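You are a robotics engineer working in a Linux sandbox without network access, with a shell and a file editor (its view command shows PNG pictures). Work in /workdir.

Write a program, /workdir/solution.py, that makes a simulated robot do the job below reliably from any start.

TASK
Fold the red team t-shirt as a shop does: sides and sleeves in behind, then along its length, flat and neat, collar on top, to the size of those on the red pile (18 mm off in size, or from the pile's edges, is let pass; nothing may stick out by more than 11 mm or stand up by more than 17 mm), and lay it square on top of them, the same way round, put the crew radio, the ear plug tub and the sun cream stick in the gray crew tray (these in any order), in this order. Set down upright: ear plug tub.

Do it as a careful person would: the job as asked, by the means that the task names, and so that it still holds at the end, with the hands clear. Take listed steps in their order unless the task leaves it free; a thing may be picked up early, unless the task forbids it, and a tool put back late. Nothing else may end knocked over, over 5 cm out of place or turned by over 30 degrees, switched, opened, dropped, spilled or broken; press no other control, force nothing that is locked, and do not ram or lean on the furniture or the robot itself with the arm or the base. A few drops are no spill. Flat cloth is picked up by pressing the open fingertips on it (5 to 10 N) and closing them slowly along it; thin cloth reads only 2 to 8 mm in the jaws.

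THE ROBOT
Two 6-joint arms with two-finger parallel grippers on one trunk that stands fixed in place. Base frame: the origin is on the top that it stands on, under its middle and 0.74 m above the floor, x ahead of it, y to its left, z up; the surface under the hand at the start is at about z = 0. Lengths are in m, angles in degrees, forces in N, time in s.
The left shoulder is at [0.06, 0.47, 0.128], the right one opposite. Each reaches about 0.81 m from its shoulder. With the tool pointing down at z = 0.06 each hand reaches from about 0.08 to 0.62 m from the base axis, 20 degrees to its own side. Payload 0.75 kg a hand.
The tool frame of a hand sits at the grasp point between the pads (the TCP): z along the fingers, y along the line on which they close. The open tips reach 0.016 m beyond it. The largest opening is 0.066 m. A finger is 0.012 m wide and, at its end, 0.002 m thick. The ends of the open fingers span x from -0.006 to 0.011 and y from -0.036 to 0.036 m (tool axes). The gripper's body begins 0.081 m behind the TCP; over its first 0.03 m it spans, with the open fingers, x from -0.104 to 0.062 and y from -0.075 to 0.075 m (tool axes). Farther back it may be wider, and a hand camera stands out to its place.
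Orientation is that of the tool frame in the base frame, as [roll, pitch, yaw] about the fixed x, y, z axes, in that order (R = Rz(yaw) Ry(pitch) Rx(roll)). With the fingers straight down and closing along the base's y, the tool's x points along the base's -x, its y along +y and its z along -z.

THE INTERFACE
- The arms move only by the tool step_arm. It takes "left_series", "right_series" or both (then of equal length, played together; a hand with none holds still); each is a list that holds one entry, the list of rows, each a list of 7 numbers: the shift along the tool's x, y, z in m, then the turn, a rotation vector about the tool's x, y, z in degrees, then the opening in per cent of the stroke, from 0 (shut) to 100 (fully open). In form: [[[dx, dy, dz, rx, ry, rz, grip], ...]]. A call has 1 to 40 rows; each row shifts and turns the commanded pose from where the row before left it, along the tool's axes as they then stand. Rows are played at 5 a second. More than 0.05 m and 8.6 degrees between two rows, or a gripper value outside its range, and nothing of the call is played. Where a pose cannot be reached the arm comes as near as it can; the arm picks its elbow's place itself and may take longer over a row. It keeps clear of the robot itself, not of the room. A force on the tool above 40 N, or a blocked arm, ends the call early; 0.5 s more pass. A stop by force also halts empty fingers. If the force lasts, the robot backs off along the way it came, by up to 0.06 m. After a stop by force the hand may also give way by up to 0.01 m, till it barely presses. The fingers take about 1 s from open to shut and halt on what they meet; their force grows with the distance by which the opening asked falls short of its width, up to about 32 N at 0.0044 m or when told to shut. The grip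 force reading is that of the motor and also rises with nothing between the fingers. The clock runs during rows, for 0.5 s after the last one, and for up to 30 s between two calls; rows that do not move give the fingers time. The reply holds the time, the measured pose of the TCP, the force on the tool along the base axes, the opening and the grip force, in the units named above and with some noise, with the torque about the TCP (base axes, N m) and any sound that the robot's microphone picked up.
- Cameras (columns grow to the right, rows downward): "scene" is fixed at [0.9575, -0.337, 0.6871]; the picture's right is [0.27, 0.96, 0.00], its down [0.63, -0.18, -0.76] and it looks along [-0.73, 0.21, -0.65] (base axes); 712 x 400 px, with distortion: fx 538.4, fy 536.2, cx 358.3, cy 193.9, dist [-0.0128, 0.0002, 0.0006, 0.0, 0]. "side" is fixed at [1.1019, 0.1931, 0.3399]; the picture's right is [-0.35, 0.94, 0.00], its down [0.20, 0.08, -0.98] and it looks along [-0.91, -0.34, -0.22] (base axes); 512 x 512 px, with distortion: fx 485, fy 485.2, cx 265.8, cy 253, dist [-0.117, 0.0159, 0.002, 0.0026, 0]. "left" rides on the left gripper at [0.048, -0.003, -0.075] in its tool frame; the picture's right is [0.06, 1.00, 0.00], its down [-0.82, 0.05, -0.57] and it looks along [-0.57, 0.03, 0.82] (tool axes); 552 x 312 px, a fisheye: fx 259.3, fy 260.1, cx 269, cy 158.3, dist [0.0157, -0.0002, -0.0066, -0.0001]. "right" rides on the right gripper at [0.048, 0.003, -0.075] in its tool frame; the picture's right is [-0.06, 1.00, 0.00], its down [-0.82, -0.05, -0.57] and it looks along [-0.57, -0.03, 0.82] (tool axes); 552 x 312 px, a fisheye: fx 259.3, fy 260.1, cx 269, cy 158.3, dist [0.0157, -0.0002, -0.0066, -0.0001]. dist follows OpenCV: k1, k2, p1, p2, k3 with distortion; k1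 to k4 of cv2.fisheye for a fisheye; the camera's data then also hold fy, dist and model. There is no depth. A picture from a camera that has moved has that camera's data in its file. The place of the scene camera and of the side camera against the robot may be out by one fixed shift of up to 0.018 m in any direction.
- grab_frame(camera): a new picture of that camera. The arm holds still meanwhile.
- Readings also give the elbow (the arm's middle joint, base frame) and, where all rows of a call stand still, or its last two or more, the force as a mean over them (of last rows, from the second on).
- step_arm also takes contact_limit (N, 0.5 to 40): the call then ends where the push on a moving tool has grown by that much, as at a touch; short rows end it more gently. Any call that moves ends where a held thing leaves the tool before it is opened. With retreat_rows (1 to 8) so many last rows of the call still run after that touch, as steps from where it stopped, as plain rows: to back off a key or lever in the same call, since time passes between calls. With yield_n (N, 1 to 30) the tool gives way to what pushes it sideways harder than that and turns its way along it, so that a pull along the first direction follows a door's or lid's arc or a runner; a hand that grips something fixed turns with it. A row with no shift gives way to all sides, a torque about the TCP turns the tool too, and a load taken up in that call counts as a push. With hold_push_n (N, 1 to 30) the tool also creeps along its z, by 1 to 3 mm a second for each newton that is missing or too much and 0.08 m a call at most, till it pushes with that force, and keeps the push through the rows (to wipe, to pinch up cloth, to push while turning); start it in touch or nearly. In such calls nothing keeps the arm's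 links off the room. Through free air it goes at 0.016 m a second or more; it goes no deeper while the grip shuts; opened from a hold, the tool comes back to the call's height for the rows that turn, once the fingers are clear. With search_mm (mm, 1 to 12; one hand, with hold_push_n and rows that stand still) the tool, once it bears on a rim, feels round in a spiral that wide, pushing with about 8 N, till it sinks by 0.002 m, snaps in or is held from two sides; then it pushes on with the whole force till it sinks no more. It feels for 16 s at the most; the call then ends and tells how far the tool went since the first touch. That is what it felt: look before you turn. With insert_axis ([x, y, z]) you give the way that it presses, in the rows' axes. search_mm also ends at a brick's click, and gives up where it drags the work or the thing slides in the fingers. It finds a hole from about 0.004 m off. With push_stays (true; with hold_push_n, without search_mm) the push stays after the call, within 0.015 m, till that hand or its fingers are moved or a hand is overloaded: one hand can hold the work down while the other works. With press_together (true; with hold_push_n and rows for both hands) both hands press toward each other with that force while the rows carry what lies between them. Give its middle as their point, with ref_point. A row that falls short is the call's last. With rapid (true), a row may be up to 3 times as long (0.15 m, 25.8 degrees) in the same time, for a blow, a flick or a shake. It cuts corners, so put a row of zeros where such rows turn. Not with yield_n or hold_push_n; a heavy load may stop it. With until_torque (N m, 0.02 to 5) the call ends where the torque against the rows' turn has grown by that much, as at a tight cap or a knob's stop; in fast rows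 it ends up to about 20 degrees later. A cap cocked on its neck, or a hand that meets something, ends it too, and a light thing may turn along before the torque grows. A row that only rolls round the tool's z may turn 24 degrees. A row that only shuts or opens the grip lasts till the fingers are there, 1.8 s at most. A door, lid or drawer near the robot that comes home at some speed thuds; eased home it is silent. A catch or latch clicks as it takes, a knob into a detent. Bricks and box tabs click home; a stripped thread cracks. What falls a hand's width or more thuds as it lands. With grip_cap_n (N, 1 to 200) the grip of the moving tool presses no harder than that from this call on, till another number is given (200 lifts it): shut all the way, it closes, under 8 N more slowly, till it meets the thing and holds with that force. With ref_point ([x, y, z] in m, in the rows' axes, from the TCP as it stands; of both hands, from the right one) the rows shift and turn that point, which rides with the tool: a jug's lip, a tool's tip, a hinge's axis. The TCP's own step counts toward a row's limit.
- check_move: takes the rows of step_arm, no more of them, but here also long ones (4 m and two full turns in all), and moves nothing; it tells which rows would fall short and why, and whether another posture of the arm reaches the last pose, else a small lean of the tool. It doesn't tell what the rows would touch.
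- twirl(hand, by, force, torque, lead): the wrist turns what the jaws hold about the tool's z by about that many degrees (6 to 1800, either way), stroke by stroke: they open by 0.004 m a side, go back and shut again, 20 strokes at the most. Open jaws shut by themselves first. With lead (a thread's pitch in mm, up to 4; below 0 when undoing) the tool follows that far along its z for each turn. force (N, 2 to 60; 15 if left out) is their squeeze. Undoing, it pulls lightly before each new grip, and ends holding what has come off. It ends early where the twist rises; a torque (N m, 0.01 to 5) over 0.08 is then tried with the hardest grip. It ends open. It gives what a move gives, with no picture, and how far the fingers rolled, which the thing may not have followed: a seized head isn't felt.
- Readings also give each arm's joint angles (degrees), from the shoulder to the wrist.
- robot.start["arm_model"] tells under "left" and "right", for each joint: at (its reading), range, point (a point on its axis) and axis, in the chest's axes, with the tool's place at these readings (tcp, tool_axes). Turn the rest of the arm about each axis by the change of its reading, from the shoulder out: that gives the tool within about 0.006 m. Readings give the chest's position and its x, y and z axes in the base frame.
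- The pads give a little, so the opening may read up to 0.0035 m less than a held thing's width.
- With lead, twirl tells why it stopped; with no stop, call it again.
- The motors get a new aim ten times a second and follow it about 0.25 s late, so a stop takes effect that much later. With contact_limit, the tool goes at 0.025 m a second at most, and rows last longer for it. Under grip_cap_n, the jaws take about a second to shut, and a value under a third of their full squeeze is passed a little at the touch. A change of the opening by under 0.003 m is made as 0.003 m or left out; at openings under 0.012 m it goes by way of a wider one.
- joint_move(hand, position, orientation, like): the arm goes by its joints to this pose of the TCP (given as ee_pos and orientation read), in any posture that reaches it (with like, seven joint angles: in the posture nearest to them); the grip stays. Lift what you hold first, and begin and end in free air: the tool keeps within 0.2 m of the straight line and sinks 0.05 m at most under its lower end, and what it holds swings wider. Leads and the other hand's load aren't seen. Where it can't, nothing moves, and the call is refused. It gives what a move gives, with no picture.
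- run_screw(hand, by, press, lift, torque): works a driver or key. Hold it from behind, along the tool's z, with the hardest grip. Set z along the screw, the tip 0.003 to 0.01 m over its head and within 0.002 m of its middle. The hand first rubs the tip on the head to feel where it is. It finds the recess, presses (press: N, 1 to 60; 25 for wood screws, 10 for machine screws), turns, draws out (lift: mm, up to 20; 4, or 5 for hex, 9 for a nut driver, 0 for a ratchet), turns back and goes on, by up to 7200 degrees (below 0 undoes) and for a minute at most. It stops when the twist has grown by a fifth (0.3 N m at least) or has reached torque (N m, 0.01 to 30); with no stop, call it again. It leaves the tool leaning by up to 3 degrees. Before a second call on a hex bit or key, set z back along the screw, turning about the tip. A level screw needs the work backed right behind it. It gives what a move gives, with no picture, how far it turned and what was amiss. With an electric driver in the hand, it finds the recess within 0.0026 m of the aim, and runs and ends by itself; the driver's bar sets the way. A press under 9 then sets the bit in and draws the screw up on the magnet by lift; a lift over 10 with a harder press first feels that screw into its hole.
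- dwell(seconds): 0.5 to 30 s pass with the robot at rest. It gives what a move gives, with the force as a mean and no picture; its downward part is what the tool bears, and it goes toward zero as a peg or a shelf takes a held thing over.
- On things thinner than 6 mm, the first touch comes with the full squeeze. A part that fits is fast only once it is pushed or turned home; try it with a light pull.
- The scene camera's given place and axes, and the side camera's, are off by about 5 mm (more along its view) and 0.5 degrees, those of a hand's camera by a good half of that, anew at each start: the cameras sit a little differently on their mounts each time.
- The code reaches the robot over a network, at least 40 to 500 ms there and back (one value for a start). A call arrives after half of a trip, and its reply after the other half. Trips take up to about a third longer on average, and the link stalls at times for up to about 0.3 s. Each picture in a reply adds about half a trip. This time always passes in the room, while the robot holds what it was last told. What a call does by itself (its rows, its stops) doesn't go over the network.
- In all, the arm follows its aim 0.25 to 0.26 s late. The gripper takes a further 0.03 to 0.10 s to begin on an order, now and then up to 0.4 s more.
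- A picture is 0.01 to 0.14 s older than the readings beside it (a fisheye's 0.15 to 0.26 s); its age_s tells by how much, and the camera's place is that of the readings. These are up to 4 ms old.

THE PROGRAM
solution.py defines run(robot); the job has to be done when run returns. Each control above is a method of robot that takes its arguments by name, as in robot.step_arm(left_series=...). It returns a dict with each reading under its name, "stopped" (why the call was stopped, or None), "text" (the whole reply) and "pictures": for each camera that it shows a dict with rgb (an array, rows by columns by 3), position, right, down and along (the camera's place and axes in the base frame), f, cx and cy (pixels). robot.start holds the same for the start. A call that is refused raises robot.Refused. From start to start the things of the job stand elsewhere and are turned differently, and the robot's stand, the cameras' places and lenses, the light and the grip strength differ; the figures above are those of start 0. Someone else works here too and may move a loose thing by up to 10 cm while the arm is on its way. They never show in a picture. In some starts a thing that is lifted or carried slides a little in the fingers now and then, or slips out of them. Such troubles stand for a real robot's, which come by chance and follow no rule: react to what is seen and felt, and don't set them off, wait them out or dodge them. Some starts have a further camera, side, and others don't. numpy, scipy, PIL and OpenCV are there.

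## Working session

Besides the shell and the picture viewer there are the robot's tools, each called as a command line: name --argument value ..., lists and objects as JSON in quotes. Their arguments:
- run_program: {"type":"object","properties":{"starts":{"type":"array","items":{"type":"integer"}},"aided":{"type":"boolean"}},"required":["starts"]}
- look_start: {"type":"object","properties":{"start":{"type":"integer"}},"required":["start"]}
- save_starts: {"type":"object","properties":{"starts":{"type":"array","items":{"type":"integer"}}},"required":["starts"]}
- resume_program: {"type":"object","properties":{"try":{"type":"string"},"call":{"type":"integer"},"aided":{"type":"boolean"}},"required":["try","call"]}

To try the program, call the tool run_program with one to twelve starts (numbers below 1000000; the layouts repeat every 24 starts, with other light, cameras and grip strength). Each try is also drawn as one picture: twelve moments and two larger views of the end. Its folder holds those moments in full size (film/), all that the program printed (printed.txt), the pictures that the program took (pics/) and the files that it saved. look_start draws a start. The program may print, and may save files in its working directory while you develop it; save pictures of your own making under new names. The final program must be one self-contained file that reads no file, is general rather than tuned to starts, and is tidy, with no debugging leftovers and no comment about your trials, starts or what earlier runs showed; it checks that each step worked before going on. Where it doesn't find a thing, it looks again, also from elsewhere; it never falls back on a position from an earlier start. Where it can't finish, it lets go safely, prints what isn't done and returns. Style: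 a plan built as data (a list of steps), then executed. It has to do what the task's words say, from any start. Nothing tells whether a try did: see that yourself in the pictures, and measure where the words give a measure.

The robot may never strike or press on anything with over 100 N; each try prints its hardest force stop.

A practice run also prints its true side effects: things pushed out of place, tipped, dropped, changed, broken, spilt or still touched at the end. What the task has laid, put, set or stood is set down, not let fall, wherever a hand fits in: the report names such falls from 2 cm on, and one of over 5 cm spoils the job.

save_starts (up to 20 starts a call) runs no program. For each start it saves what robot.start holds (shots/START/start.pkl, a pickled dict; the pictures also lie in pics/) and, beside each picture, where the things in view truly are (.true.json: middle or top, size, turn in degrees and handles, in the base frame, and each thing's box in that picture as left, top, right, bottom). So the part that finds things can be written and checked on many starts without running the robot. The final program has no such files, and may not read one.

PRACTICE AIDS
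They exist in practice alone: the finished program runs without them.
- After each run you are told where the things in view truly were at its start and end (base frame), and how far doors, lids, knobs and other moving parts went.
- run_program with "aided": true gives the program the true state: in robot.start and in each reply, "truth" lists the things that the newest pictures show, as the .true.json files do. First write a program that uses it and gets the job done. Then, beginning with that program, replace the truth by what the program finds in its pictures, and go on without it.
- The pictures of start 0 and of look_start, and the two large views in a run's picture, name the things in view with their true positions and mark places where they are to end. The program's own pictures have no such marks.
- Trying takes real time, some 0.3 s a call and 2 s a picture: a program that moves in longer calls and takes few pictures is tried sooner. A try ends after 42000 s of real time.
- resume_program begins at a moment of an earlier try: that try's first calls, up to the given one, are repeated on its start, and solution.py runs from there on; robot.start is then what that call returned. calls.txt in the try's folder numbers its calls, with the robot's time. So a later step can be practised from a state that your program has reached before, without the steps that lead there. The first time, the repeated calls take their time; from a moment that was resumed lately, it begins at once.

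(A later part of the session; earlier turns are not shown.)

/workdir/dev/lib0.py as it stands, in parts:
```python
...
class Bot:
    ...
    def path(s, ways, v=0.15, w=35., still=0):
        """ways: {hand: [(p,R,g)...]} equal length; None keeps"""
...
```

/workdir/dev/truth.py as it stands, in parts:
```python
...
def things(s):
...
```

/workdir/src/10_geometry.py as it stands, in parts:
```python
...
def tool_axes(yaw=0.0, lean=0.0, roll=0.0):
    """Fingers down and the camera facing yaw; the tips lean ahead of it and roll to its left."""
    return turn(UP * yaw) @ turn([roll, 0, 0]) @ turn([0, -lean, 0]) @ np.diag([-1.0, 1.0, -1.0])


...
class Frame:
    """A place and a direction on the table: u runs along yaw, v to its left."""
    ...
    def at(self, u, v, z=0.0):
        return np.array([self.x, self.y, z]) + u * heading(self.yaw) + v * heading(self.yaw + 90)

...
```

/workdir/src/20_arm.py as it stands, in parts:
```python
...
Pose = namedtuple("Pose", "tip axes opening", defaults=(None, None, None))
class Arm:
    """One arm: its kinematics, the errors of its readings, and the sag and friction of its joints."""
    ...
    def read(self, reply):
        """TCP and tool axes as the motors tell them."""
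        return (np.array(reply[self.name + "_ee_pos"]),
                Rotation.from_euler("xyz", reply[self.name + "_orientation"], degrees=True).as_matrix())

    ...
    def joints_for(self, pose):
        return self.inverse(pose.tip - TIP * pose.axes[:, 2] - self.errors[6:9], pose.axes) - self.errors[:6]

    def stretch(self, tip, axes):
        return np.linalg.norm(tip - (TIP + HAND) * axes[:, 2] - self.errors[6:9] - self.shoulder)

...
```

```bash
cd /workdir && cat dev/fold_common.py dev/e23.py dev/b.sh dev/dbg.py dev/sv.py 2>/dev/null
```

```text
PRESS_DEPTH = 0.008

def lean_to_reach(arm, tip, yaw, margin=0.004):
    for lean in range(0, 46):
        if arm.stretch(tip, tool_axes(yaw, lean)) <= WRIST_REACH - margin:
            break
    return lean

def pinch(rig, grips, opening=0.036, depth=PRESS_DEPTH):
    rig.move({h: [Pose(p.tip + 0.10 * UP, p.axes, opening), Pose(p.tip + 0.025 * UP)] for h, p in grips.items()}, speed=0.2, rest=1)
    say(rig, 'above', grips)
    rows = rig.route({h: [Pose(p.tip - depth * UP)] for h, p in grips.items()}, speed=0.05, rest=1)
    for h in rows:
        last = rows[h][-1]
        rows[h] += [last._replace(opening=o, tip=last.tip + 0.0002 * (-1) ** i * UP) for i, o in enumerate([*np.arange(opening - 0.006, 0.0125, -0.006), 0, 0, 0, 0, 0])]
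    rig.run(rows)
    say(rig, 'closed', grips)
    if min(rig.reply[h + '_grip_force'] for h in grips) < 12:
        rig.run({h: [rig.arms[h].pose._replace(tip=p.tip + 0.003 * UP)] * 2 for h, p in grips.items()})
        say(rig, 'closed2', grips)

def snap(rig, tag, *cams):
    dump_views([rig.look(c) for c in cams], tag)

def looks(rig, tag, items):
    vs = []
    for h, p, yaw, lean in items:
        rig.move({h: [Pose(np.array(p, float), tool_axes(yaw, lean), STROKE)]}, speed=0.22, rest=2); vs.append(rig.look(h))
        rig.move({h: [rest_pose(h)]}, speed=0.22)
    dump_views(vs, tag)

def side_fold(rig, shirt, s, v_line, drag, tag, u_s=0.055, u_h=0.465, h_s=0.19, h_h=0.105, t_s=0.20, t_h=0.135, roll=30, film=True,
              path=((0.12, 0.14), (0.4, 0.62), (0.6, 0.76), (0.8, 0.88), (1, 1))):
    hem, top = ('right', 'left') if s < 0 else ('left', 'right')
    at = {hem: shirt.at(u_h, v_line, CLOTH_Z), top: shirt.at(u_s, v_line, CLOTH_Z)}
    lean = {h: lean_to_reach(rig.arms[h], at[h], shirt.yaw) for h in at}
    print('lean', lean)
    pinch(rig, {h: Pose(at[h], tool_axes(shirt.yaw, lean[h])) for h in at})
    span = u_h - u_s + 0.003
    def both(in_s, z_s, in_h, z_h, f, r):
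        du = np.sqrt(span ** 2 - (in_s - in_h) ** 2 - (z_s - z_h) ** 2)
        uh = u_h + 0.005 * f
        tilt = np.degrees(np.arctan2(z_s - z_h, du)); yaw = shirt.yaw + np.degrees(np.arctan2(s * (in_s - in_h), du))
        return {hem: Pose(shirt.at(uh, v_line - s * in_h, z_h), tool_axes(yaw, lean[hem] - tilt * 0.5, -s * r)),
                top: Pose(shirt.at(uh - du, v_line - s * in_s, z_s), tool_axes(yaw, lean[top] - tilt))}
    i_s, i_h = t_s - drag, t_h - drag
    def ways(points): return {h: [p[h] for p in points] for h in at}
    rig.move(ways([both(i_s * f ** 1.6, 0.008 + (h_s - 0.008) * f, i_h * f ** 1.6, 0.008 + (h_h - 0.008) * f, f, roll * f) for f in (0.0, 0.2, 0.45, 0.72, 1.0)]), speed=0.17)
    say(rig, 'up')
    if film: snap(rig, tag + '_up', 'scene', 'side')
    pts = [both(i_s - t_s * a, h_s + (0.013 - h_s) * b, i_h - t_h * a, h_h + (0.013 - h_h) * b, 1 - a, roll * min(1, 2.4 - 2 * a)) for a, b in path]
    if film:
        rig.move(ways(pts[:2]), speed=0.15); snap(rig, tag + '_m1', 'scene')
        rig.move(ways(pts[2:3]), speed=0.15); snap(rig, tag + '_m2', 'scene')
        rig.move(ways(pts[3:]), speed=0.15)
        snap(rig, tag + '_down', 'scene', 'side')
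    else:
        rig.move(ways(pts), speed=0.15)
    say(rig, 'down')
    out = s * heading(shirt.yaw + 90)
    rig.move({h: [Pose(p.tip + 0.004 * out, None, 0.018), Pose(p.tip + 0.012 * out, None, 0.024), Pose(p.tip + 0.022 * out + 0.006 * UP), Pose(p.tip + 0.03 * out + 0.03 * UP), Pose(p.tip + 0.03 * out + 0.12 * UP)] for h, p in pts[-1].items()}, speed=0.12)
    rig.move({h: [rest_pose(h)] for h in HANDS}, speed=0.22)
    snap(rig, tag + '_end', 'scene', 'side'); print(true_shirt(rig))

def length_fold(rig, shirt, tag, u_f=0.26, v=0.082, lean=25, height=0.262, back=0.21, travel=0.285, film=True, opening=0.04,
                path=((0.1, 0.1), (0.45, 0.55), (0.8, 0.88), (1, 1))):
    def both(u, z, spread=0.002, roll=0):
        return {h: Pose(shirt.at(u, a.side * (v + spread), z), tool_axes(shirt.yaw - 90 * a.side, lean, -a.side * roll)) for h, a in rig.arms.items()}
    def ways(points): return {h: [p[h] for p in points] for h in HANDS}
    pinch(rig, both(u_f, CLOTH_Z + 0.002, 0), opening)
    rig.move(ways([both(u_f - back * f ** 1.6, 0.01 + (height - 0.01) * f) for f in (0.0, 0.2, 0.45, 0.72, 1.0)]), speed=0.17)
    say(rig, 'up')
    if film: snap(rig, tag + '_up', 'scene', 'side')
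    pts = [both(u_f - back + travel * a, height + (0.02 - height) * b, roll=20 * a) for a, b in path]
    if film:
        rig.move(ways(pts[:2]), speed=0.15); snap(rig, tag + '_m1', 'scene', 'side')
        rig.move(ways(pts[2:]), speed=0.15)
        snap(rig, tag + '_down', 'scene', 'side')
    else:
        rig.move(ways(pts), speed=0.15)
    say(rig, 'down')
    out = heading(shirt.yaw)
    rig.move({h: [Pose(p.tip + 0.004 * out, None, 0.020), Pose(p.tip + 0.012 * out, None, 0.028), Pose(p.tip + 0.022 * out + 0.006 * UP), Pose(p.tip + 0.03 * out + 0.03 * UP), Pose(p.tip + 0.03 * out + 0.12 * UP)] for h, p in pts[-1].items()}, speed=0.12)
    rig.move({h: [rest_pose(h)] for h in HANDS}, speed=0.22)
    snap(rig, tag + '_end', 'scene', 'side'); print(true_shirt(rig))

def quick_fold(rig, shirt, tag, rows, u_f=0.26, v=0.082, lean=25, opening=0.04):
    def both(u, z, spread=0.002, roll=0):
        return {h: Pose(shirt.at(u, a.side * (v + spread), z), tool_axes(shirt.yaw - 90 * a.side, lean, -a.side * roll), 0) for h, a in rig.arms.items()}
    pinch(rig, both(u_f, CLOTH_Z + 0.002, 0), opening)
    pts = [both(u_f + du, z, roll=r) for du, z, r in rows]
    t = rig.reply['time_s']
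    rig.run({h: [p[h] for p in pts] for h in HANDS}, rapid=True)
    say(rig, 'down'); print('rows', len(rows), 'took', rig.reply['time_s'] - t)
    out = heading(shirt.yaw)
    rig.move({h: [Pose(p.tip + 0.004 * out, None, 0.020), Pose(p.tip + 0.012 * out, None, 0.028), Pose(p.tip + 0.022 * out + 0.006 * UP), Pose(p.tip + 0.03 * out + 0.03 * UP), Pose(p.tip + 0.03 * out + 0.12 * UP)] for h, p in pts[-1].items()}, speed=0.12)
    rig.move({h: [rest_pose(h)] for h in HANDS}, speed=0.22)
    snap(rig, tag + '_end', 'scene', 'side'); print(true_shirt(rig))

def stroke(rig, shirt, tag, legs, u_f=0.26, v=0.082, lean=25, opening=0.04, speed=0.17, z0=0.005, film=True):
    def both(u, z, spread=0.002, roll=0):
        return {h: Pose(shirt.at(u, a.side * (v + spread), z), tool_axes(shirt.yaw - 90 * a.side, lean, -a.side * roll), 0) for h, a in rig.arms.items()}
    pinch(rig, both(u_f, z0, 0), opening)
    for i, leg in enumerate(legs):
        pts = [both(u_f + du, z, roll=r) for du, z, r in leg]
        rig.move({h: [p[h] for p in pts] for h in HANDS}, speed=speed)
        if film: snap(rig, f'{tag}_m{i}', 'scene', 'side')
    say(rig, 'down')
    out = heading(shirt.yaw)
    rig.move({h: [Pose(p.tip + 0.004 * out, None, 0.020), Pose(p.tip + 0.012 * out, None, 0.028), Pose(p.tip + 0.022 * out + 0.006 * UP), Pose(p.tip + 0.03 * out + 0.03 * UP), Pose(p.tip + 0.02 * out + 0.12 * UP)] for h, p in pts[-1].items()}, speed=0.12)
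    rig.move({h: [rest_pose(h)] for h in HANDS}, speed=0.22)
    snap(rig, tag + '_end', 'scene', 'side'); print(true_shirt(rig))

def scoop(rig, edge, base_z, roll=-45, w=0.05, under=0.012, hand='left'):
    def lower(v, z):
        A = tool_axes(edge.yaw, 0, roll)
        return Pose(edge.at(0, v, base_z + z) - A[:, 1] * w / 2, A, w)
    rows = rig.route({hand: [lower(0.03, 0.08), lower(0.02, 0.015)]}, speed=0.2, rest=1)
    rig.run(rows)
    rows = rig.route({hand: [lower(0.015, -0.003), lower(-under, -0.003)]}, speed=0.06)[hand]
    p = rows[-1]
    rows += [p._replace(opening=o) for o in [0.042, 0.034, 0.026, 0.018]]
    rows += [p._replace(opening=0, tip=p.tip + 0.0002 * (-1) ** i * UP) for i in range(4)]
    rig.run({hand: rows})
    say(rig, 'closed', [hand])
    return -edge.to_own(rig.where(hand).tip)[1]

def let_go(rig, yaw, hand='left'):
    p = rig.arms[hand].pose; out = heading(yaw + 90)
    rig.move({hand: [Pose(p.tip + 0.001 * UP, None, 0.022), Pose(p.tip + 0.003 * UP + 0.008 * out, None, 0.03), Pose(p.tip + 0.005 * UP + 0.06 * out), Pose(p.tip + 0.08 * UP + 0.08 * out)]}, speed=0.12)

def whip(rig, shirt, tag, slow, fast, u_f=0.26, v=0.082, lean=25, opening=0.04):
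    def both(u, z, spread=0.002):
        return {h: Pose(shirt.at(u, a.side * (v + spread), z), tool_axes(shirt.yaw - 90 * a.side, lean), 0) for h, a in rig.arms.items()}
    pinch(rig, both(u_f, 0.005, 0), opening)
    pts = [both(u_f + du, z) for du, z in slow]
    rows = rig.route({h: [p[h] for p in pts] for h in HANDS}, speed=0.2)
    pts = [both(u_f + du, z) for du, z in fast]
    t = rig.reply['time_s']
    rig.run({h: rows[h] + [p[h] for p in pts] for h in HANDS}, rapid=True)
    say(rig, 'down'); print('rows', len(rows['left']) + len(pts), 'took', rig.reply['time_s'] - t)
    out = heading(shirt.yaw)
    rig.move({h: [Pose(p.tip + 0.004 * out, None, 0.020), Pose(p.tip + 0.012 * out, None, 0.028), Pose(p.tip + 0.022 * out + 0.006 * UP), Pose(p.tip + 0.03 * out + 0.03 * UP), Pose(p.tip + 0.02 * out + 0.12 * UP)] for h, p in pts[-1].items()}, speed=0.12)
    rig.move({h: [rest_pose(h)] for h in HANDS}, speed=0.22)
    snap(rig, tag + '_end', 'scene', 'side'); print(true_shirt(rig))

def end_axes(arm, yaw, lean=45, toe=40):
    return tool_axes(yaw + arm.side * (90 - toe), 0, -arm.side * lean)

def end_scoop(rig, frame, v=0.078, under=0.025, w=0.05, lean=45, toe=40, run_in=0.075):
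    """frame: middle of the hem half's end"""
    def lower(arm, s, z):
        A = end_axes(arm, frame.yaw, lean, toe)
        tip = frame.at(under, arm.side * (v + 0.008), z) + s * heading(frame.yaw - arm.side * toe)
        return Pose(tip - arm.side * A[:, 1] * w / 2, A, w)
    rig.move({h: [lower(a, -run_in - 0.02, 0.10), lower(a, -run_in - 0.005, 0.015)] for h, a in rig.arms.items()}, speed=0.2, rest=1)
    rows = rig.route({h: [lower(a, -run_in, -0.003), lower(a, 0, -0.003)] for h, a in rig.arms.items()}, speed=0.08)
    for h in rows:
        p = rows[h][-1]
        rows[h] += [p._replace(opening=o) for o in [0.042, 0.034, 0.026, 0.018]]
        rows[h] += [p._replace(opening=0, tip=p.tip + 0.0002 * (-1) ** i * UP) for i in range(4)]
    rig.run(rows)
    say(rig, 'closed')
    return {h: frame.to_own(rig.where(h).tip) for h in HANDS}

def side_axes(arm, yaw, roll=40, lean=0):
    return tool_axes(yaw, lean, -arm.side * roll)

def side_scoop(rig, frame, v=0.1075, under=0.02, w=0.05, roll=40, outside=0.03):
    def lower(arm, s, z):
        A = side_axes(arm, frame.yaw, roll)
        return Pose(frame.at(0, arm.side * (v + s), z) - arm.side * A[:, 1] * w / 2, A, w)
    rig.move({h: [lower(a, outside + 0.01, 0.10), lower(a, outside + 0.003, 0.015)] for h, a in rig.arms.items()}, speed=0.2, rest=1)
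    rows = rig.route({h: [lower(a, outside, -0.003), lower(a, -under, -0.003)] for h, a in rig.arms.items()}, speed=0.08)
    for h in rows:
        p = rows[h][-1]
        rows[h] += [p._replace(opening=o) for o in [0.042, 0.034, 0.026, 0.018]]
        rows[h] += [p._replace(opening=0, tip=p.tip + 0.0002 * (-1) ** i * UP) for i in range(4)]
    rig.run(rows)
    say(rig, 'closed')
    return {h: frame.to_own(rig.where(h).tip) for h in HANDS}
def run(robot):
    rig = Rig(Counted(robot, CK['call'])); restore(rig, CK)
    end = Frame(0.42, 0.010, -2.0)
    held = side_scoop(rig, end, under=0.016); print(held)
    snap(rig, 't0', 'scene', 'side')
    def both(frame, du, z, spread=0.003, lean=0):
        return {h: Pose(frame.at(du, held[h][1] + a.side * spread, z), side_axes(a, frame.yaw, 40, lean), 0) for h, a in rig.arms.items()}
    def ways(points): return {h: [p[h] for p in points] for h in HANDS}
    rig.move(ways([both(end, 0.0, 0.04), both(end, 0.01, 0.10), both(end, 0.04, 0.17), both(end, 0.05, 0.22)]), speed=0.17)
    say(rig, 'up'); snap(rig, 't1', 'scene', 'side')
    goal = Frame(0.25, 0.05, 0)
    R = 0.18
    rig.move(ways([both(goal, R, R + 0.04)]), speed=0.17, rest=1)
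    snap(rig, 't2', 'scene', 'side')
    rig.move(ways([both(goal, R, R + 0.005)] + [both(goal, R * (1 - np.cos(np.radians(t))), 0.016 + (R - 0.02) * np.sin(np.radians(t))) for t in (70, 45, 20, 0)]), speed=0.15)
    say(rig, 'down'); snap(rig, 't3', 'scene', 'side')
    def away(h):
        p = rig.arms[h].pose; out = heading(goal.yaw + rig.arms[h].side * 90)
        return [Pose(p.tip + 0.001 * UP, None, 0.022), Pose(p.tip + 0.003 * UP + 0.008 * out, None, 0.03), Pose(p.tip + 0.005 * UP + 0.06 * out), Pose(p.tip + 0.08 * UP + 0.08 * out)]
    rig.move({h: away(h) for h in HANDS}, speed=0.12)
    rig.move({h: [rest_pose(h)] for h in HANDS}, speed=0.22)
    snap(rig, 't4', 'scene', 'side'); print(true_shirt(rig))
#!/bin/bash
# b.sh exp.py [checkpoint.json]
cd /workdir
cat src/[0-8]*.py dev/dbg.py dev/fold_common.py > solution.py
if [ -n "$2" ]; then echo "CK = json.loads('''$(cat $2)''')" >> solution.py; python3 -c "import json;print('resume at call',json.load(open('$2'))['call'])"; fi
cat $1 >> solution.py; python3 -m py_compile solution.py; date
import pickle, json, time
np.set_printoptions(linewidth=200, suppress=True, precision=4)
T0 = time.time()
def say(rig, tag, hands=HANDS):
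    for h in hands:
        w = rig.where(h); a = rig.arms[h]; L = rig.reply
        print(f"{tag:9s} t={L['time_s']:.1f} rt={time.time()-T0:.0f} {h[0]} tip={np.round(w.tip*1e3,1)} err={np.round((w.tip-a.pose.tip)*1e3,1)} rerr={np.round(turn_of(w.axes@a.pose.axes.T),1)} F={L[h+'_ft_force']} w={L[h+'_width']} g={L[h+'_grip_force']}")
def dump_views(views, name):
    out = []
    for v in views:
        p, A = v.place(); c = dict(v.picture); c['position'] = p; c['right'], c['down'], c['along'] = A.T; c['name'] = v.camera; out.append(c)
    pickle.dump(out, open(name + '.pkl', 'wb'))
def state(rig, **more):
    d = dict(scene=rig.scene_errors.tolist(), **more)
    for h, a in rig.arms.items():
        d[h] = dict(errors=a.errors.tolist(), aim=[x.tolist() for x in a.aim], pose=[a.pose.tip.tolist(), a.pose.axes.tolist(), a.pose.opening], trend=a.trend.tolist())
    return d
def restore(rig, d):
    rig.scene_errors = np.array(d['scene'])
    for h, a in rig.arms.items():
        e = d[h]; a.errors = np.array(e['errors']); a.aim = tuple(np.array(x) for x in e['aim']); a.pose = Pose(np.array(e['pose'][0]), np.array(e['pose'][1]), e['pose'][2]); a.trend = np.array(e['trend'])
class Counted:
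    """counts calls so that checkpoints can name their call number"""
    def __init__(s, robot, n=0): s._r = robot; s.n = n; s.start = robot.start; s.Refused = robot.Refused; s.truth = robot.start.get('truth')
    def __getattr__(s, name):
        f = getattr(s._r, name)
        def g(*a, **k):
            s.n += 1; r = f(*a, **k)
            if r.get('truth'): s.truth = r['truth']
            return r
        return g
def checkpoint(rig, tag, **more):
    json.dump(state(rig, call=rig.robot.n, **more), open(f'ck_{tag}.json', 'w')); print('checkpoint', tag, 'call', rig.robot.n)
def true_shirt(rig):
    return [t for t in rig.robot.truth or [] if t['name'] == 'red team t-shirt']
import sys, glob, pickle, cv2, numpy as np
sys.path.insert(0,'dev'); from cam import *
# sv.py run out cols H item...   item = tag:index[:o[:z]] (o = ortho)   env X0 X1 Y0 Y1
import os
run,out,cols,H=sys.argv[1],sys.argv[2],int(sys.argv[3]),int(sys.argv[4])
d=sorted(glob.glob(f'runs/{run}*'))[0]
B=[float(x) for x in os.environ.get('B','0.05,0.68,-0.25,0.35').split(',')]
CR=os.environ.get('CR')
ims=[]
for it in sys.argv[5:]:
    p=it.split(':'); vs=pickle.load(open(f'{d}/{p[0]}.pkl','rb'))
    for i in (range(len(vs)) if len(p)<2 or p[1]=='' else [int(p[1])]):
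        c=vs[i]; im=c['rgb']
        if len(p)>2: im=ortho(c,im,*B,z=float(p[3]) if len(p)>3 else 0.004,res=(B[1]-B[0])/H)
        elif CR and c['name'] in ('scene','side'):
            a=[float(x) for x in CR.split(',')]
            P=project(c,[[x,y,z] for x in B[:2] for y in B[2:] for z in (0,a[0])]); lo=np.maximum(P.min(0),0).astype(int); hi=P.max(0).astype(int)
            im=im[lo[1]:hi[1],lo[0]:hi[0]]
        im=cv2.resize(im,(int(im.shape[1]*H/im.shape[0]),H),interpolation=cv2.INTER_CUBIC)
        im=np.clip(255*(im/255.)**0.8*1.15,0,255).astype(np.uint8)[:,:,::-1].copy()
        cv2.putText(im,f'{p[0]}:{i} {c["name"]}',(4,H-8),0,0.5,(0,255,255),1); ims.append(im)
rows=[np.hstack(ims[i:i+cols]) for i in range(0,len(ims),cols)]
W=max(r.shape[1] for r in rows)
cv2.imwrite(f'view/{out}.png',np.vstack([np.pad(r,((0,0),(0,W-r.shape[1]),(0,0))) for r in rows]))
```

```bash
cd /workdir && for e in e10 e11 e12 e13 e14 e17 e20; do echo "== $e"; cat dev/$e.py; done; for r in 014 015 018 025; do echo == $r; tail -n 3 runs/${r}_start15/printed.txt | cut -c1-700; done
```

```text
== e10
def run(robot):
    rig = Rig(Counted(robot, CK['call'])); restore(rig, CK)
    shirt = Frame(0.136, 0.012, -0.4)
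    quick_fold(rig, shirt, 'f', [(0, .012, 0), (-.012, .05, 0), (-.06, .12, 0), (-.13, .19, 0), (-.19, .245, 0), (-.16, .235, 0), (-.09, .17, 4), (-.02, .105, 8), (.03, .055, 12), (.06, .03, 16), (.075, .02, 20)])
    checkpoint(rig, 'f')
== e11
def run(robot):
    rig = Rig(Counted(robot, CK['call'])); restore(rig, CK)
    shirt = Frame(0.136, 0.012, -0.4)
    stroke(rig, shirt, 'f', [[(0, .012, 0), (-.015, .05, 0), (-.07, .11, 0), (-.14, .15, 0), (-.21, .16, 0)], [(-.04, .15, 0)], [(.08, .12, 0)], [(.17, .055, 0), (.21, .02, 0)]])
    checkpoint(rig, 'f')
== e12
def run(robot):
    rig = Rig(Counted(robot, CK['call'])); restore(rig, CK)
    shirt = Frame(0.136, 0.012, -0.4)
    stroke(rig, shirt, 'f', [[(0, .012, 0), (-.015, .05, 0), (-.07, .11, 0), (-.14, .15, 0), (-.21, .16, 0), (-.10, .175, 0), (0.0, .19, 0)], [(.08, .14, 0)], [(.15, .06, 0), (.19, .02, 0)]])
    checkpoint(rig, 'f')
== e13
def run(robot):
    rig = Rig(Counted(robot, CK['call'])); restore(rig, CK)
    shirt = Frame(0.136, 0.012, -0.4)
    stroke(rig, shirt, 't', [[(0, .012, 0), (-.01, .04, 0), (-.05, .08, 0), (-.125, .105, 0)], [(-.085, .06, 0), (-.03, .035, 0), (.005, .018, 0)]], u_f=0.405)
    checkpoint(rig, 't')
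    shirt = Frame(0.136 + 0.021, 0.012, -0.4)
    stroke(rig, shirt, 'f', [[(0, .012, 0), (-.015, .045, 0), (-.06, .08, 0), (-.14, .09, 0)], [(-.05, .12, 0), (.03, .115, 0)], [(.11, .06, 0), (.16, .02, 0)]])
    checkpoint(rig, 'f')
== e14
def run(robot):
    rig = Rig(Counted(robot, CK['call'])); restore(rig, CK)
    shirt = Frame(0.136, 0.012, -0.4)
    stroke(rig, shirt, 't', [[(0, .012, 0), (-.012, .045, 3), (-.06, .09, 12), (-.14, .12, 25), (-.115, .08, 25)], [(-.06, .045, 20), (-.012, .02, 10)]], u_f=0.385, v=0.078, lean=28)
    checkpoint(rig, 't')
    shirt = Frame(0.136 + 0.004, 0.012, -0.4)
    stroke(rig, shirt, 'f', [[(0, .012, 0), (.01, .05, 0), (.06, .09, 0), (.125, .105, 0)], [(.19, .075, 0), (.25, .035, 0), (.275, .02, 0)]], v=0.08, lean=28)
    checkpoint(rig, 'f')
== e17
def run(robot):
    rig = Rig(Counted(robot, CK['call'])); restore(rig, CK)
    edge = Frame(0.410, 0.131, -2.0)
    pile = Frame(0.414, 0.472, 5.0)
    depth = scoop(rig, edge, 0.0); print('depth', depth)
    a, b = rig.arms['left'].pose.tip, pile.at(-0.094, 0.005)
    def at(f, z):
        p = a + f * (b - a); p[2] = z
        return Pose(p, tool_axes(-2 - 25 * (1 - np.exp(-2.1 * f)), 0, -45), 0)
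    rig.move({'left': [at(0.1, 0.035), at(0.35, 0.045), at(0.6, 0.085), at(0.72, 0.085)]}, speed=0.15)
    snap(rig, 't1', 'scene', 'side')
    rig.move({'left': [at(0.85, 0.075), at(1, 0.062)]}, speed=0.15)
    say(rig, 'down', ['left']); snap(rig, 't2', 'scene', 'side')
    let_go(rig, -24)
    rig.move({'left': [Pose(np.array([0.26, 0.42, 0.26]), tool_axes(5, -15), STROKE)]}, rest=2)
    snap(rig, 't3', 'scene', 'side', 'left'); print(true_shirt(rig))
    checkpoint(rig, 't')
== e20
def run(robot):
    rig = Rig(Counted(robot, CK['call'])); restore(rig, CK)
    edge = Frame(0.432, 0.128, -2.0)
    pile = Frame(0.414, 0.472, 5.0)
    depth = scoop(rig, edge, 0.0, under=0.026); print('depth', depth)
    a, b = rig.arms['left'].pose.tip, pile.at(-0.075, -0.005)
    def at(f, z):
        p = a + f * (b - a); p[2] = z
        return Pose(p, tool_axes(-2 - 25 * (1 - np.exp(-2.1 * f)), 0, -45), 0)
    rig.move({'left': [at(0.1, 0.025), at(0.35, 0.035)]}, speed=0.15)
    snap(rig, 't0', 'scene')
    rig.move({'left': [at(0.55, 0.085), at(0.70, 0.085)]}, speed=0.15)
    snap(rig, 't1', 'scene', 'side')
    rig.move({'left': [at(0.85, 0.075), at(1, 0.062)]}, speed=0.15)
    say(rig, 'down', ['left']); snap(rig, 't2', 'scene', 'side')
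    let_go(rig, -24)
    rig.move({'left': [Pose(np.array([0.26, 0.42, 0.26]), tool_axes(5, -15), STROKE)]}, rest=2)
    snap(rig, 't3', 'scene', 'side', 'left'); print(true_shirt(rig))
    checkpoint(rig, 't')
== 014
down      t=154.2 rt=176 r tip=[606.5 -73.4  23.9] err=[1.1 1.9 3.9] rerr=[ 0.2 -0.4 -0.2] F=[3.6, 1.6, 2.5] w=0.0053 g=2.6
[{'name': 'red team t-shirt', 'centre': [0.506, 0.009, 0.013], 'corners': [[0.392, 0.126, 0.011], [0.387, -0.101, 0.005], [0.605, -0.098, 0.012], [0.613, 0.115, 0.016]], 'top_z': 0.036, 'own_corners': [[0.49, -0.053, 0.001], [0.486, 0.048, 0.001], [0.449, -0.022, 0.016], [0.466, 0.038, 0.017]], 'lies_open': 0.31, 'neck': [0.377, 0.014, 0.002]}]
checkpoint f call 100
== 015
down      t=152.5 rt=164 r tip=[582.6 -74.5  20.9] err=[-2.8  0.6  0.9] rerr=[-0.3  0.4  0.1] F=[-9.0, -4.5, 1.3] w=0.0055 g=3.2
[{'name': 'red team t-shirt', 'centre': [0.479, 0.012, 0.012], 'corners': [[0.371, 0.137, 0.008], [0.361, -0.1, 0.011], [0.582, -0.099, 0.012], [0.591, 0.116, 0.016]], 'top_z': 0.036, 'own_corners': [[0.419, -0.053, 0.001], [0.412, 0.067, 0.001], [0.415, -0.002, 0.015], [0.434, 0.036, 0.012]], 'lies_open': 0.32, 'neck': [0.352, 0.016, 0.002]}]
checkpoint f call 97
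== 018
down      t=147.8 rt=112 r tip=[551.3 -71.4  21.7] err=[-0.1  3.5  1.7] rerr=[-0.1  0.1 -0.1] F=[-13.2, -8.2, 0.3] w=0.0042 g=22.2
[{'name': 'red team t-shirt', 'centre': [0.449, 0.012, 0.012], 'corners': [[0.552, 0.118, 0.024], [0.332, 0.128, 0.008], [0.332, -0.11, 0.021], [0.556, -0.096, 0.021]], 'top_z': 0.036, 'own_corners': [[0.347, -0.091, 0.005], [0.361, 0.142, 0.012], [0.387, -0.001, 0.014], [0.396, 0.023, 0.006]], 'lies_open': 0.33, 'neck': [0.318, 0.01, 0.002]}]
checkpoint f call 89
== 025
rows 17 took 4.399999999999977
[{'name': 'red team t-shirt', 'centre': [0.496, 0.02, 0.012], 'corners': [[0.391, 0.15, 0.008], [0.371, -0.088, 0.008], [0.595, -0.096, 0.014], [0.608, 0.119, 0.023]], 'top_z': 0.036, 'own_corners': [[0.43, -0.043, 0.001], [0.417, 0.085, 0.001], [0.434, 0.008, 0.015], [0.451, 0.045, 0.01]], 'lies_open': 0.33, 'neck': [0.367, 0.032, 0.002]}]
checkpoint f call 89
```

```bash
cd /workdir && cat dev/truth.py && python3 -c "
import sys; sys.path.insert(0,'dev')
from truth import *
for s in range(24):
    T=things(s)
    if s==0: print(T.keys() if hasattr(T,'keys') else T)
"
```

```text
import json,glob,numpy as np
def things(s):
    T={}
    for f in glob.glob(f'shots/{s}/pics/*.true.json'):
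        d=json.load(open(f))
        for t in (d if isinstance(d,list) else d.get('things',d)):
            n=t['name']
            if n=='folded team t-shirt': n='upper' if t['centre'][2]>0.02 else 'lower'
            if 'centre' in t: T[n]=t
    return T
if __name__=='__main__':
  for s in range(24):
    T=things(s); p=T.get('upper'); sh=T['red team t-shirt']
    if p:
        c=np.array(p['centre'][:2]); a=np.radians(p['yaw']-90); u=np.array([np.cos(a),np.sin(a)]); v=np.array([-u[1],u[0]])
        nr=c-.122*u-.1075*v; fr=c+.122*u-.1075*v
        print(s,'hem',sh['own_corners'][0][0],'yc',sh['centre'][1],'pile',c,p['yaw']-90,'NR',nr.round(3),'reach',round(np.linalg.norm(nr-[.06,-.47]),3),'FR',fr.round(3))
    else: print(s,'no pile')
dict_keys(['red team t-shirt', 'crew radio', 'ear plug tub', 'sun cream stick', 'gray crew tray'])
```

```bash
cd /workdir && python3 -c "
import sys; sys.path.insert(0,'dev')
from truth import *
import cv2
S=500
img=np.full((4*330,6*330,3),255,np.uint8)
for s in range(24):
    T=things(s); sh=T['red team t-shirt']
    ox,oy=(s%6)*330,(s//6)*330
    def P(p): return (int(ox+165-(p[1]-0.05)*260),int(oy+250-p[0]*260))
    def rect(c,yaw,a,b,col):
        u=np.array([np.cos(np.radians(yaw)),np.sin(np.radians(yaw))]); v=np.array([-u[1],u[0]])
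        cv2.polylines(img,[np.array([P(np.array(c[:2])+i*a/2*u+j*b/2*v) for i,j in ((1,1),(1,-1),(-1,-1),(-1,1))])],True,col,1)
    hem=sh['own_corners'][0][0]; yc=sh['centre'][1]
    rect([hem-.25,yc],0,.5,.364,(0,0,255))
    line='%2d hem %.3f yc %.2f'%(s,hem,yc)
    for n in ('upper','crew radio','ear plug tub','sun cream stick','gray crew tray'):
        if n in T:
            t=T[n]; line+=' | %s %.3f %.3f %s'%(n[:5],t['centre'][0],t['centre'][1],t.get('yaw'))
            if n=='upper': rect(t['centre'],t['yaw'],.215,.244,(0,0,150))
            elif n=='crew radio': rect(t['centre'],t['yaw'],.052,.12,(0,160,200))
            elif n=='gray crew tray': rect(t['centre'],t['yaw'],.18,.18,(90,90,90))
            else: cv2.circle(img,P(t['centre']),5,(255,0,0) if 'tub' in n else (0,120,255),-1)
    cv2.circle(img,P([0,0]),10,(0,0,0),1); cv2.circle(img,P([.06,.47]),26,(0,0,0),1); cv2.circle(img,P([.06,-.47]),26,(0,0,0),1)
    cv2.putText(img,str(s),(ox+5,oy+20),0,.6,(0,0,0),1)
    print(line)
cv2.imwrite('view/layouts.png',cv2.resize(img,None,fx=.8,fy=.8,interpolation=cv2.INTER_AREA))
"
```

```text
 0 hem 0.581 yc 0.10 | crew  0.506 -0.208 96.0 | ear p 0.490 -0.286 103.0 | sun c 0.475 -0.392 111.0 | gray  0.335 -0.300 90.0
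 1 hem 0.581 yc 0.05 | upper 0.359 0.490 91.0 | crew  0.417 -0.208 77.0 | ear p 0.501 -0.335 73.0 | sun c 0.539 -0.415 76.0 | gray  0.335 -0.350 90.0
 2 hem 0.581 yc 0.00 | upper 0.406 0.400 89.0 | crew  0.384 -0.236 80.0 | ear p 0.477 -0.397 66.0 | sun c 0.530 -0.316 85.0 | gray  0.335 -0.400 90.0
 3 hem 0.581 yc 0.10 | crew  0.499 -0.222 85.0 | ear p 0.527 -0.300 117.0 | sun c 0.490 -0.369 118.0 | gray  0.335 -0.300 90.0
 4 hem 0.581 yc 0.05 | upper 0.397 0.485 78.0 | crew  0.504 -0.226 84.0 | ear p 0.504 -0.359 110.0 | sun c 0.480 -0.448 98.0 | gray  0.335 -0.350 90.0
 5 hem 0.581 yc 0.05 | upper 0.386 0.475 94.0 | crew  0.503 -0.244 109.0 | ear p 0.556 -0.337 82.0 | sun c 0.512 -0.410 86.0 | gray  0.335 -0.350 90.0
 6 hem 0.581 yc 0.05 | upper 0.322 0.493 117.0 | crew  0.505 -0.224 74.0 | ear p 0.508 -0.324 78.0 | sun c 0.516 -0.421 109.0 | gray  0.335 -0.350 90.0
 7 hem 0.631 yc 0.05 | crew  0.572 -0.248 88.0 | ear p 0.521 -0.332 91.0 | sun c 0.578 -0.406 102.0 | gray  0.385 -0.350 90.0
 8 hem 0.581 yc 0.05 | upper 0.359 0.476 70.0 | crew  0.502 -0.259 82.0 | ear p 0.541 -0.353 69.0 | sun c 0.482 -0.428 88.0 | gray  0.335 -0.350 90.0
 9 hem 0.631 yc 0.10 | crew  0.572 -0.193 92.0 | ear p 0.528 -0.337 80.0 | sun c 0.548 -0.406 70.0 | gray  0.385 -0.300 90.0
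10 hem 0.581 yc 0.05 | upper 0.397 0.475 108.0 | crew  0.517 -0.218 97.0 | ear p 0.475 -0.324 108.0 | sun c 0.548 -0.419 105.0 | gray  0.335 -0.350 90.0
11 hem 0.581 yc 0.10 | crew  0.523 -0.219 91.0 | ear p 0.530 -0.288 92.0 | sun c 0.504 -0.351 94.0 | gray  0.335 -0.300 90.0
12 hem 0.581 yc 0.05 | upper 0.402 0.454 88.0 | crew  0.506 -0.240 97.0 | ear p 0.471 -0.339 81.0 | sun c 0.522 -0.433 108.0 | gray  0.335 -0.350 90.0
13 hem 0.631 yc 0.05 | upper 0.477 0.426 87.0 | crew  0.547 -0.202 97.0 | ear p 0.565 -0.281 67.0 | sun c 0.557 -0.417 105.0 | gray  0.385 -0.350 90.0
14 hem 0.581 yc 0.00 | crew  0.389 -0.239 91.0 | ear p 0.550 -0.398 118.0 | sun c 0.525 -0.329 122.0 | gray  0.335 -0.400 90.0
15 hem 0.631 yc 0.05 | upper 0.414 0.472 95.0 | crew  0.566 -0.198 71.0 | ear p 0.586 -0.372 115.0 | sun c 0.516 -0.395 90.0 | gray  0.385 -0.350 90.0
16 hem 0.581 yc 0.05 | upper 0.380 0.485 73.0 | crew  0.372 -0.196 69.0 | ear p 0.492 -0.316 80.0 | sun c 0.476 -0.453 111.0 | gray  0.335 -0.350 90.0
17 hem 0.581 yc 0.05 | upper 0.350 0.502 109.0 | crew  0.422 -0.208 80.0 | ear p 0.530 -0.242 66.0 | sun c 0.476 -0.404 100.0 | gray  0.335 -0.350 90.0
18 hem 0.581 yc 0.00 | upper 0.405 0.422 77.0 | crew  0.463 -0.238 105.0 | ear p 0.528 -0.411 65.0 | sun c 0.464 -0.324 81.0 | gray  0.335 -0.400 90.0
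19 hem 0.631 yc 0.05 | upper 0.381 0.474 97.0 | crew  0.562 -0.198 100.0 | ear p 0.589 -0.319 123.0 | sun c 0.559 -0.413 108.0 | gray  0.385 -0.350 90.0
20 hem 0.581 yc 0.10 | upper 0.329 0.533 114.0 | crew  0.508 -0.210 91.0 | ear p 0.491 -0.293 87.0 | sun c 0.391 -0.425 86.0 | gray  0.335 -0.300 90.0
21 hem 0.581 yc 0.05 | crew  0.514 -0.242 125.0 | ear p 0.507 -0.368 59.0 | sun c 0.541 -0.437 115.0 | gray  0.335 -0.350 90.0
22 hem 0.631 yc 0.05 | upper 0.382 0.471 103.0 | crew  0.521 -0.218 91.0 | ear p 0.531 -0.315 84.0 | sun c 0.542 -0.429 81.0
23 hem 0.631 yc 0.10 | upper 0.429 0.519 105.0 | crew  0.563 -0.211 76.0 | ear p 0.532 -0.333 113.0 | sun c 0.547 -0.407 64.0 | gray  0.385 -0.300 90.0
```

View /workdir/view/layouts.png

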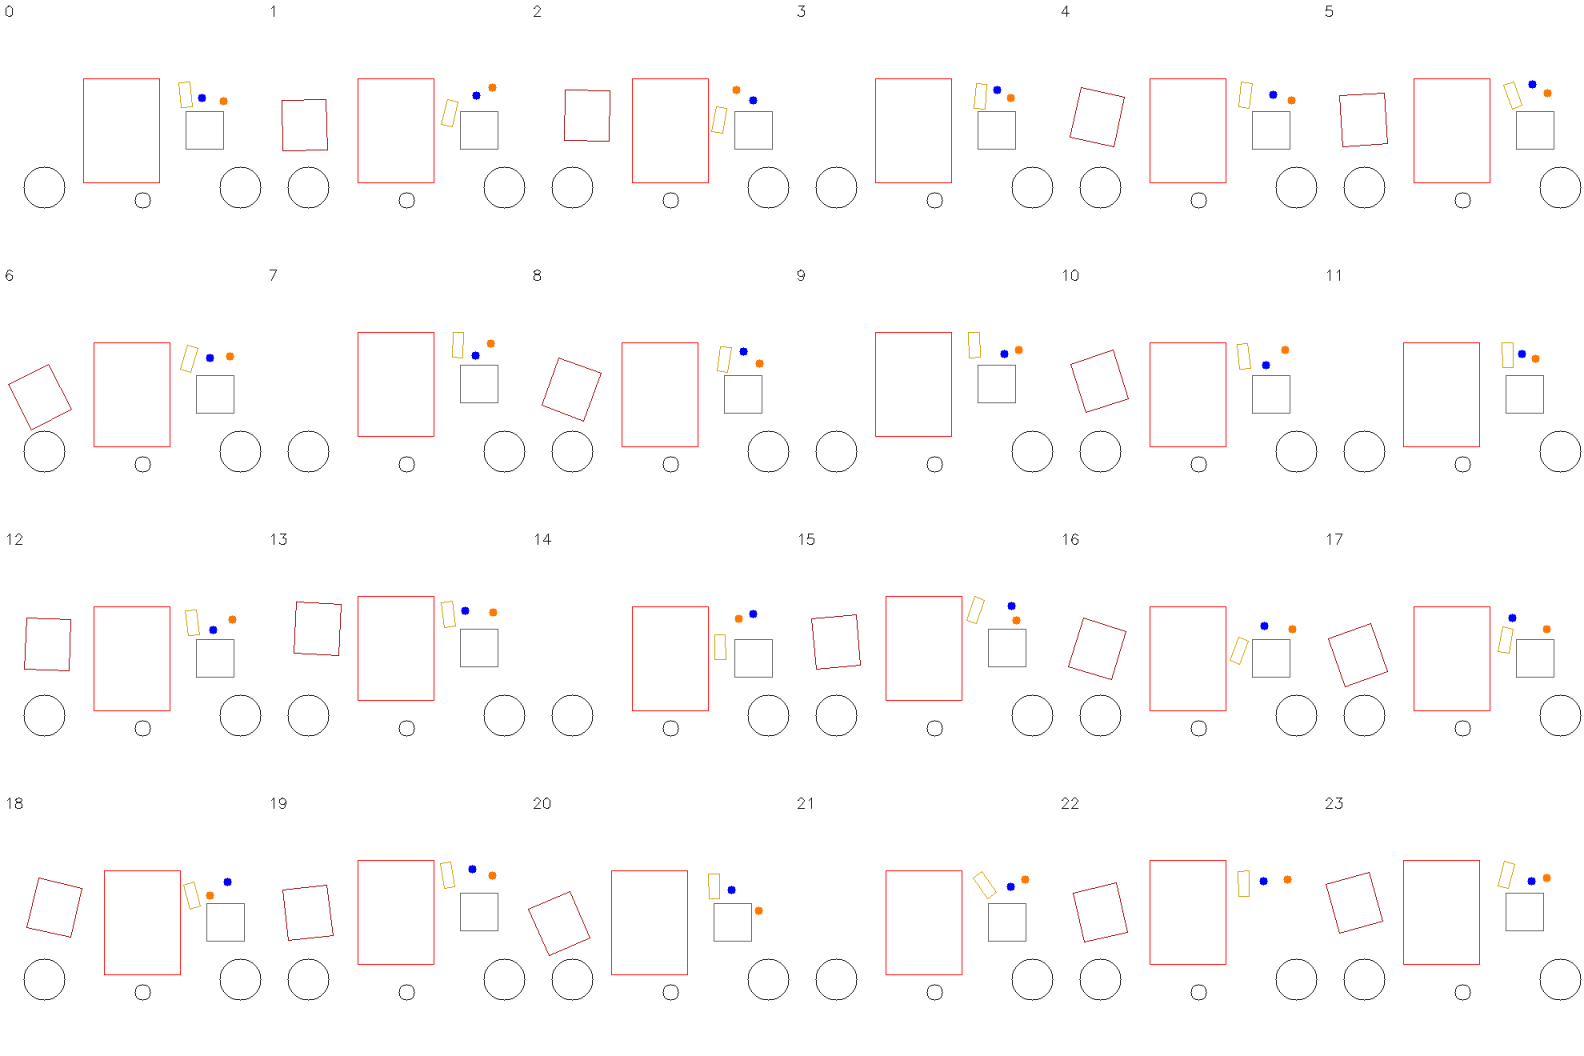

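```bash
cd /workdir
cat > dev/feas.py <<'E'
import glob
exec(''.join(open(f).read() for f in sorted(glob.glob('/workdir/src/[0-3]*.py'))))
LO=np.array([-175,-104,2,-175,-105,-175]); HI=np.array([175,70,178,175,126,175])
L,R=Arm('left'),Arm('right')
def side_axes(arm,yaw,roll,lean=0): return tool_axes(yaw,lean,-arm.side*roll)
def ok(arm,tip,A):
    s=arm.stretch(tip,A)
    q=arm.joints_for(Pose(tip,A))
    return s,q
if __name__=='__main__':
  np.set_printoptions(linewidth=200,suppress=True,precision=0)
  for psi in (0,-15,-25):
    print('psi',psi)
    for x in np.arange(0.20,0.41,0.04):
        best=None
        for y in np.arange(0.15,0.45,0.005):
            F=Frame(x,y,psi)
            s=max(R.stretch(F.at(u,-0.072,z),side_axes(R,psi,r)) for u,z,r in ((0.11,0.25,65),(0.10,0.21,65),(-0.057,0.057,60)))
            if s<0.585: best=y
        if best is None: continue
        F=Frame(x,best,psi)
        print(' x %.2f ymax %.3f'%(x,best),'FR',(F.at(.122,-.107)[:2]*1e3),'NL-base %.3f'%np.linalg.norm(F.at(-.122,.107)[:2]-[.06,.47]),[ok(L,F.at(u,0.072,z),side_axes(L,psi,r))[1] for u,z,r in ((0.10,0.23,55),(-0.057,0.057,50))],ok(R,F.at(-.057,-.072,.057),side_axes(R,psi,60))[1])
E
python3 dev/feas.py
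```

```text
psi 0
 x 0.20 ymax 0.280 FR [322. 173.] NL-base 0.085 [array([ 14., -19., 124., -53.,  92.,  20.]), array([ 30., -33., 169., -43.,  78.,  52.])] [80. 40. 80. 92.  8. -7.]
 x 0.24 ymax 0.255 FR [362. 148.] NL-base 0.123 [array([  7., -13., 118., -55.,  87.,  17.]), array([ 10., -24., 164., -56.,  66.,  47.])] [ 75.  38.  86. 100.  13. -18.]
 x 0.28 ymax 0.230 FR [402. 123.] NL-base 0.165 [array([  2.,  -6., 111., -56.,  83.,  13.]), array([ -1., -15., 157., -63.,  59.,  44.])] [ 70.  36.  89. 100.  18. -21.]
 x 0.32 ymax 0.195 FR [442.  88.] NL-base 0.217 [array([ -4.,   2., 102., -56.,  79.,   9.]), array([-10.,  -7., 149., -69.,  54.,  42.])] [ 63.  33.  94. 100.  23. -25.]
 x 0.36 ymax 0.155 FR [482.  48.] NL-base 0.274 [array([ -9.,  10.,  91., -56.,  76.,   4.]), array([-18.,   1., 140., -73.,  50.,  38.])] [ 56.  31.  98.  98.  29. -27.]
psi -15
 x 0.20 ymax 0.330 FR [290. 195.] NL-base 0.050 [array([ 14.,  -7., 113., -47., 103.,  30.]), array([ 35., -12., 154., -30.,  81.,  67.])] [ 88.  54.  53. -41.  17. 137.]
 x 0.24 ymax 0.315 FR [330. 180.] NL-base 0.092 [array([ 10.,  -1., 105., -49., 101.,  27.]), array([ 26.,  -7., 149., -36.,  78.,  62.])] [ 84.  51.  59. -38.  13. 132.]
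 x 0.28 ymax 0.295 FR [370. 160.] NL-base 0.136 [array([  6.,   6.,  97., -51.,  99.,  23.]), array([ 17.,  -2., 143., -42.,  76.,  57.])] [ 80.  48.  65. -31.   8. 123.]
 x 0.32 ymax 0.270 FR [410. 135.] NL-base 0.182 [array([  2.,  13.,  87., -52.,  98.,  18.]), array([  9.,   3., 137., -47.,  73.,  52.])] [75. 45. 71.  4.  4. 86.]
 x 0.36 ymax 0.245 FR [450. 110.] NL-base 0.228 [array([ -1.,  21.,  75., -53.,  97.,  13.]), array([  4.,   8., 129., -50.,  72.,  47.])] [70. 43. 76. 70.  5. 17.]
 x 0.40 ymax 0.210 FR [490.  75.] NL-base 0.279 [array([ -5.,  30.,  60., -55.,  98.,   6.]), array([ -3.,  14., 120., -52.,  71.,  42.])] [64. 40. 81. 94. 10. -9.]
psi -25
 x 0.20 ymax 0.320 FR [265. 171.] NL-base 0.075 [array([  6.,  -2., 107., -47., 105.,  31.]), array([ 25.,  -7., 149., -30.,  82.,  67.])] [ 92.  59.  44. -52.  30. 152.]
 x 0.24 ymax 0.320 FR [305. 171.] NL-base 0.115 [array([  5.,   5.,  98., -47., 106.,  29.]), array([ 21.,  -1., 142., -32.,  81.,  64.])] [ 88.  59.  44. -48.  27. 147.]
 x 0.28 ymax 0.320 FR [345. 171.] NL-base 0.155 [array([  5.,  12.,  88., -48., 107.,  27.]), array([ 18.,   5., 134., -34.,  82.,  61.])] [ 84.  60.  43. -42.  25. 139.]
 x 0.32 ymax 0.300 FR [385. 151.] NL-base 0.196 [array([  2.,  20.,  77., -50., 107.,  22.]), array([ 13.,  10., 127., -38.,  82.,  57.])] [ 80.  55.  51. -43.  19. 139.]
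 x 0.36 ymax 0.280 FR [425. 131.] NL-base 0.238 [array([ -1.,  29.,  63., -52., 109.,  16.]), array([  8.,  15., 119., -40.,  82.,  52.])] [ 76.  52.  57. -40.  14. 134.]
 x 0.40 ymax 0.255 FR [465. 106.] NL-base 0.283 [array([ -3.,  40.,  43., -55., 111.,   7.]), array([  4.,  20., 110., -43.,  82.,  47.])] [ 71.  49.  63. -32.   9. 125.]
```

```bash
cd /workdir && ls runs/019_start15 runs/028_start15 runs/024_start15 && python3 dev/sv.py 019 a 2 420 t3:2 t3:0 && python3 -c "
import json,glob
for f in sorted(glob.glob('shots/15/pics/*scene*.true.json')): print(open(f).read()[:2500])"
```

```text
runs/019_start15:
calls.txt
film
film.png
pics
printed.txt
solution.py
t0.pkl
t1.pkl
t2.pkl
t3.pkl
t4.pkl
t5.pkl

runs/024_start15:
calls.txt
ck_t.json
film
film.png
pics
printed.txt
solution.py
t0.pkl
t1.pkl
t2.pkl
t3.pkl

runs/028_start15:
calls.txt
film
film.png
pics
printed.txt
solution.py
t0.pkl
t1.pkl
t2.pkl
t3.pkl
t4.pklTraceback (most recent call last):
  File "/workdir/dev/sv.py", line 13, in <module>
    c=vs[i]; im=c['rgb']
      ~~^^^
IndexError: list index out of range
```

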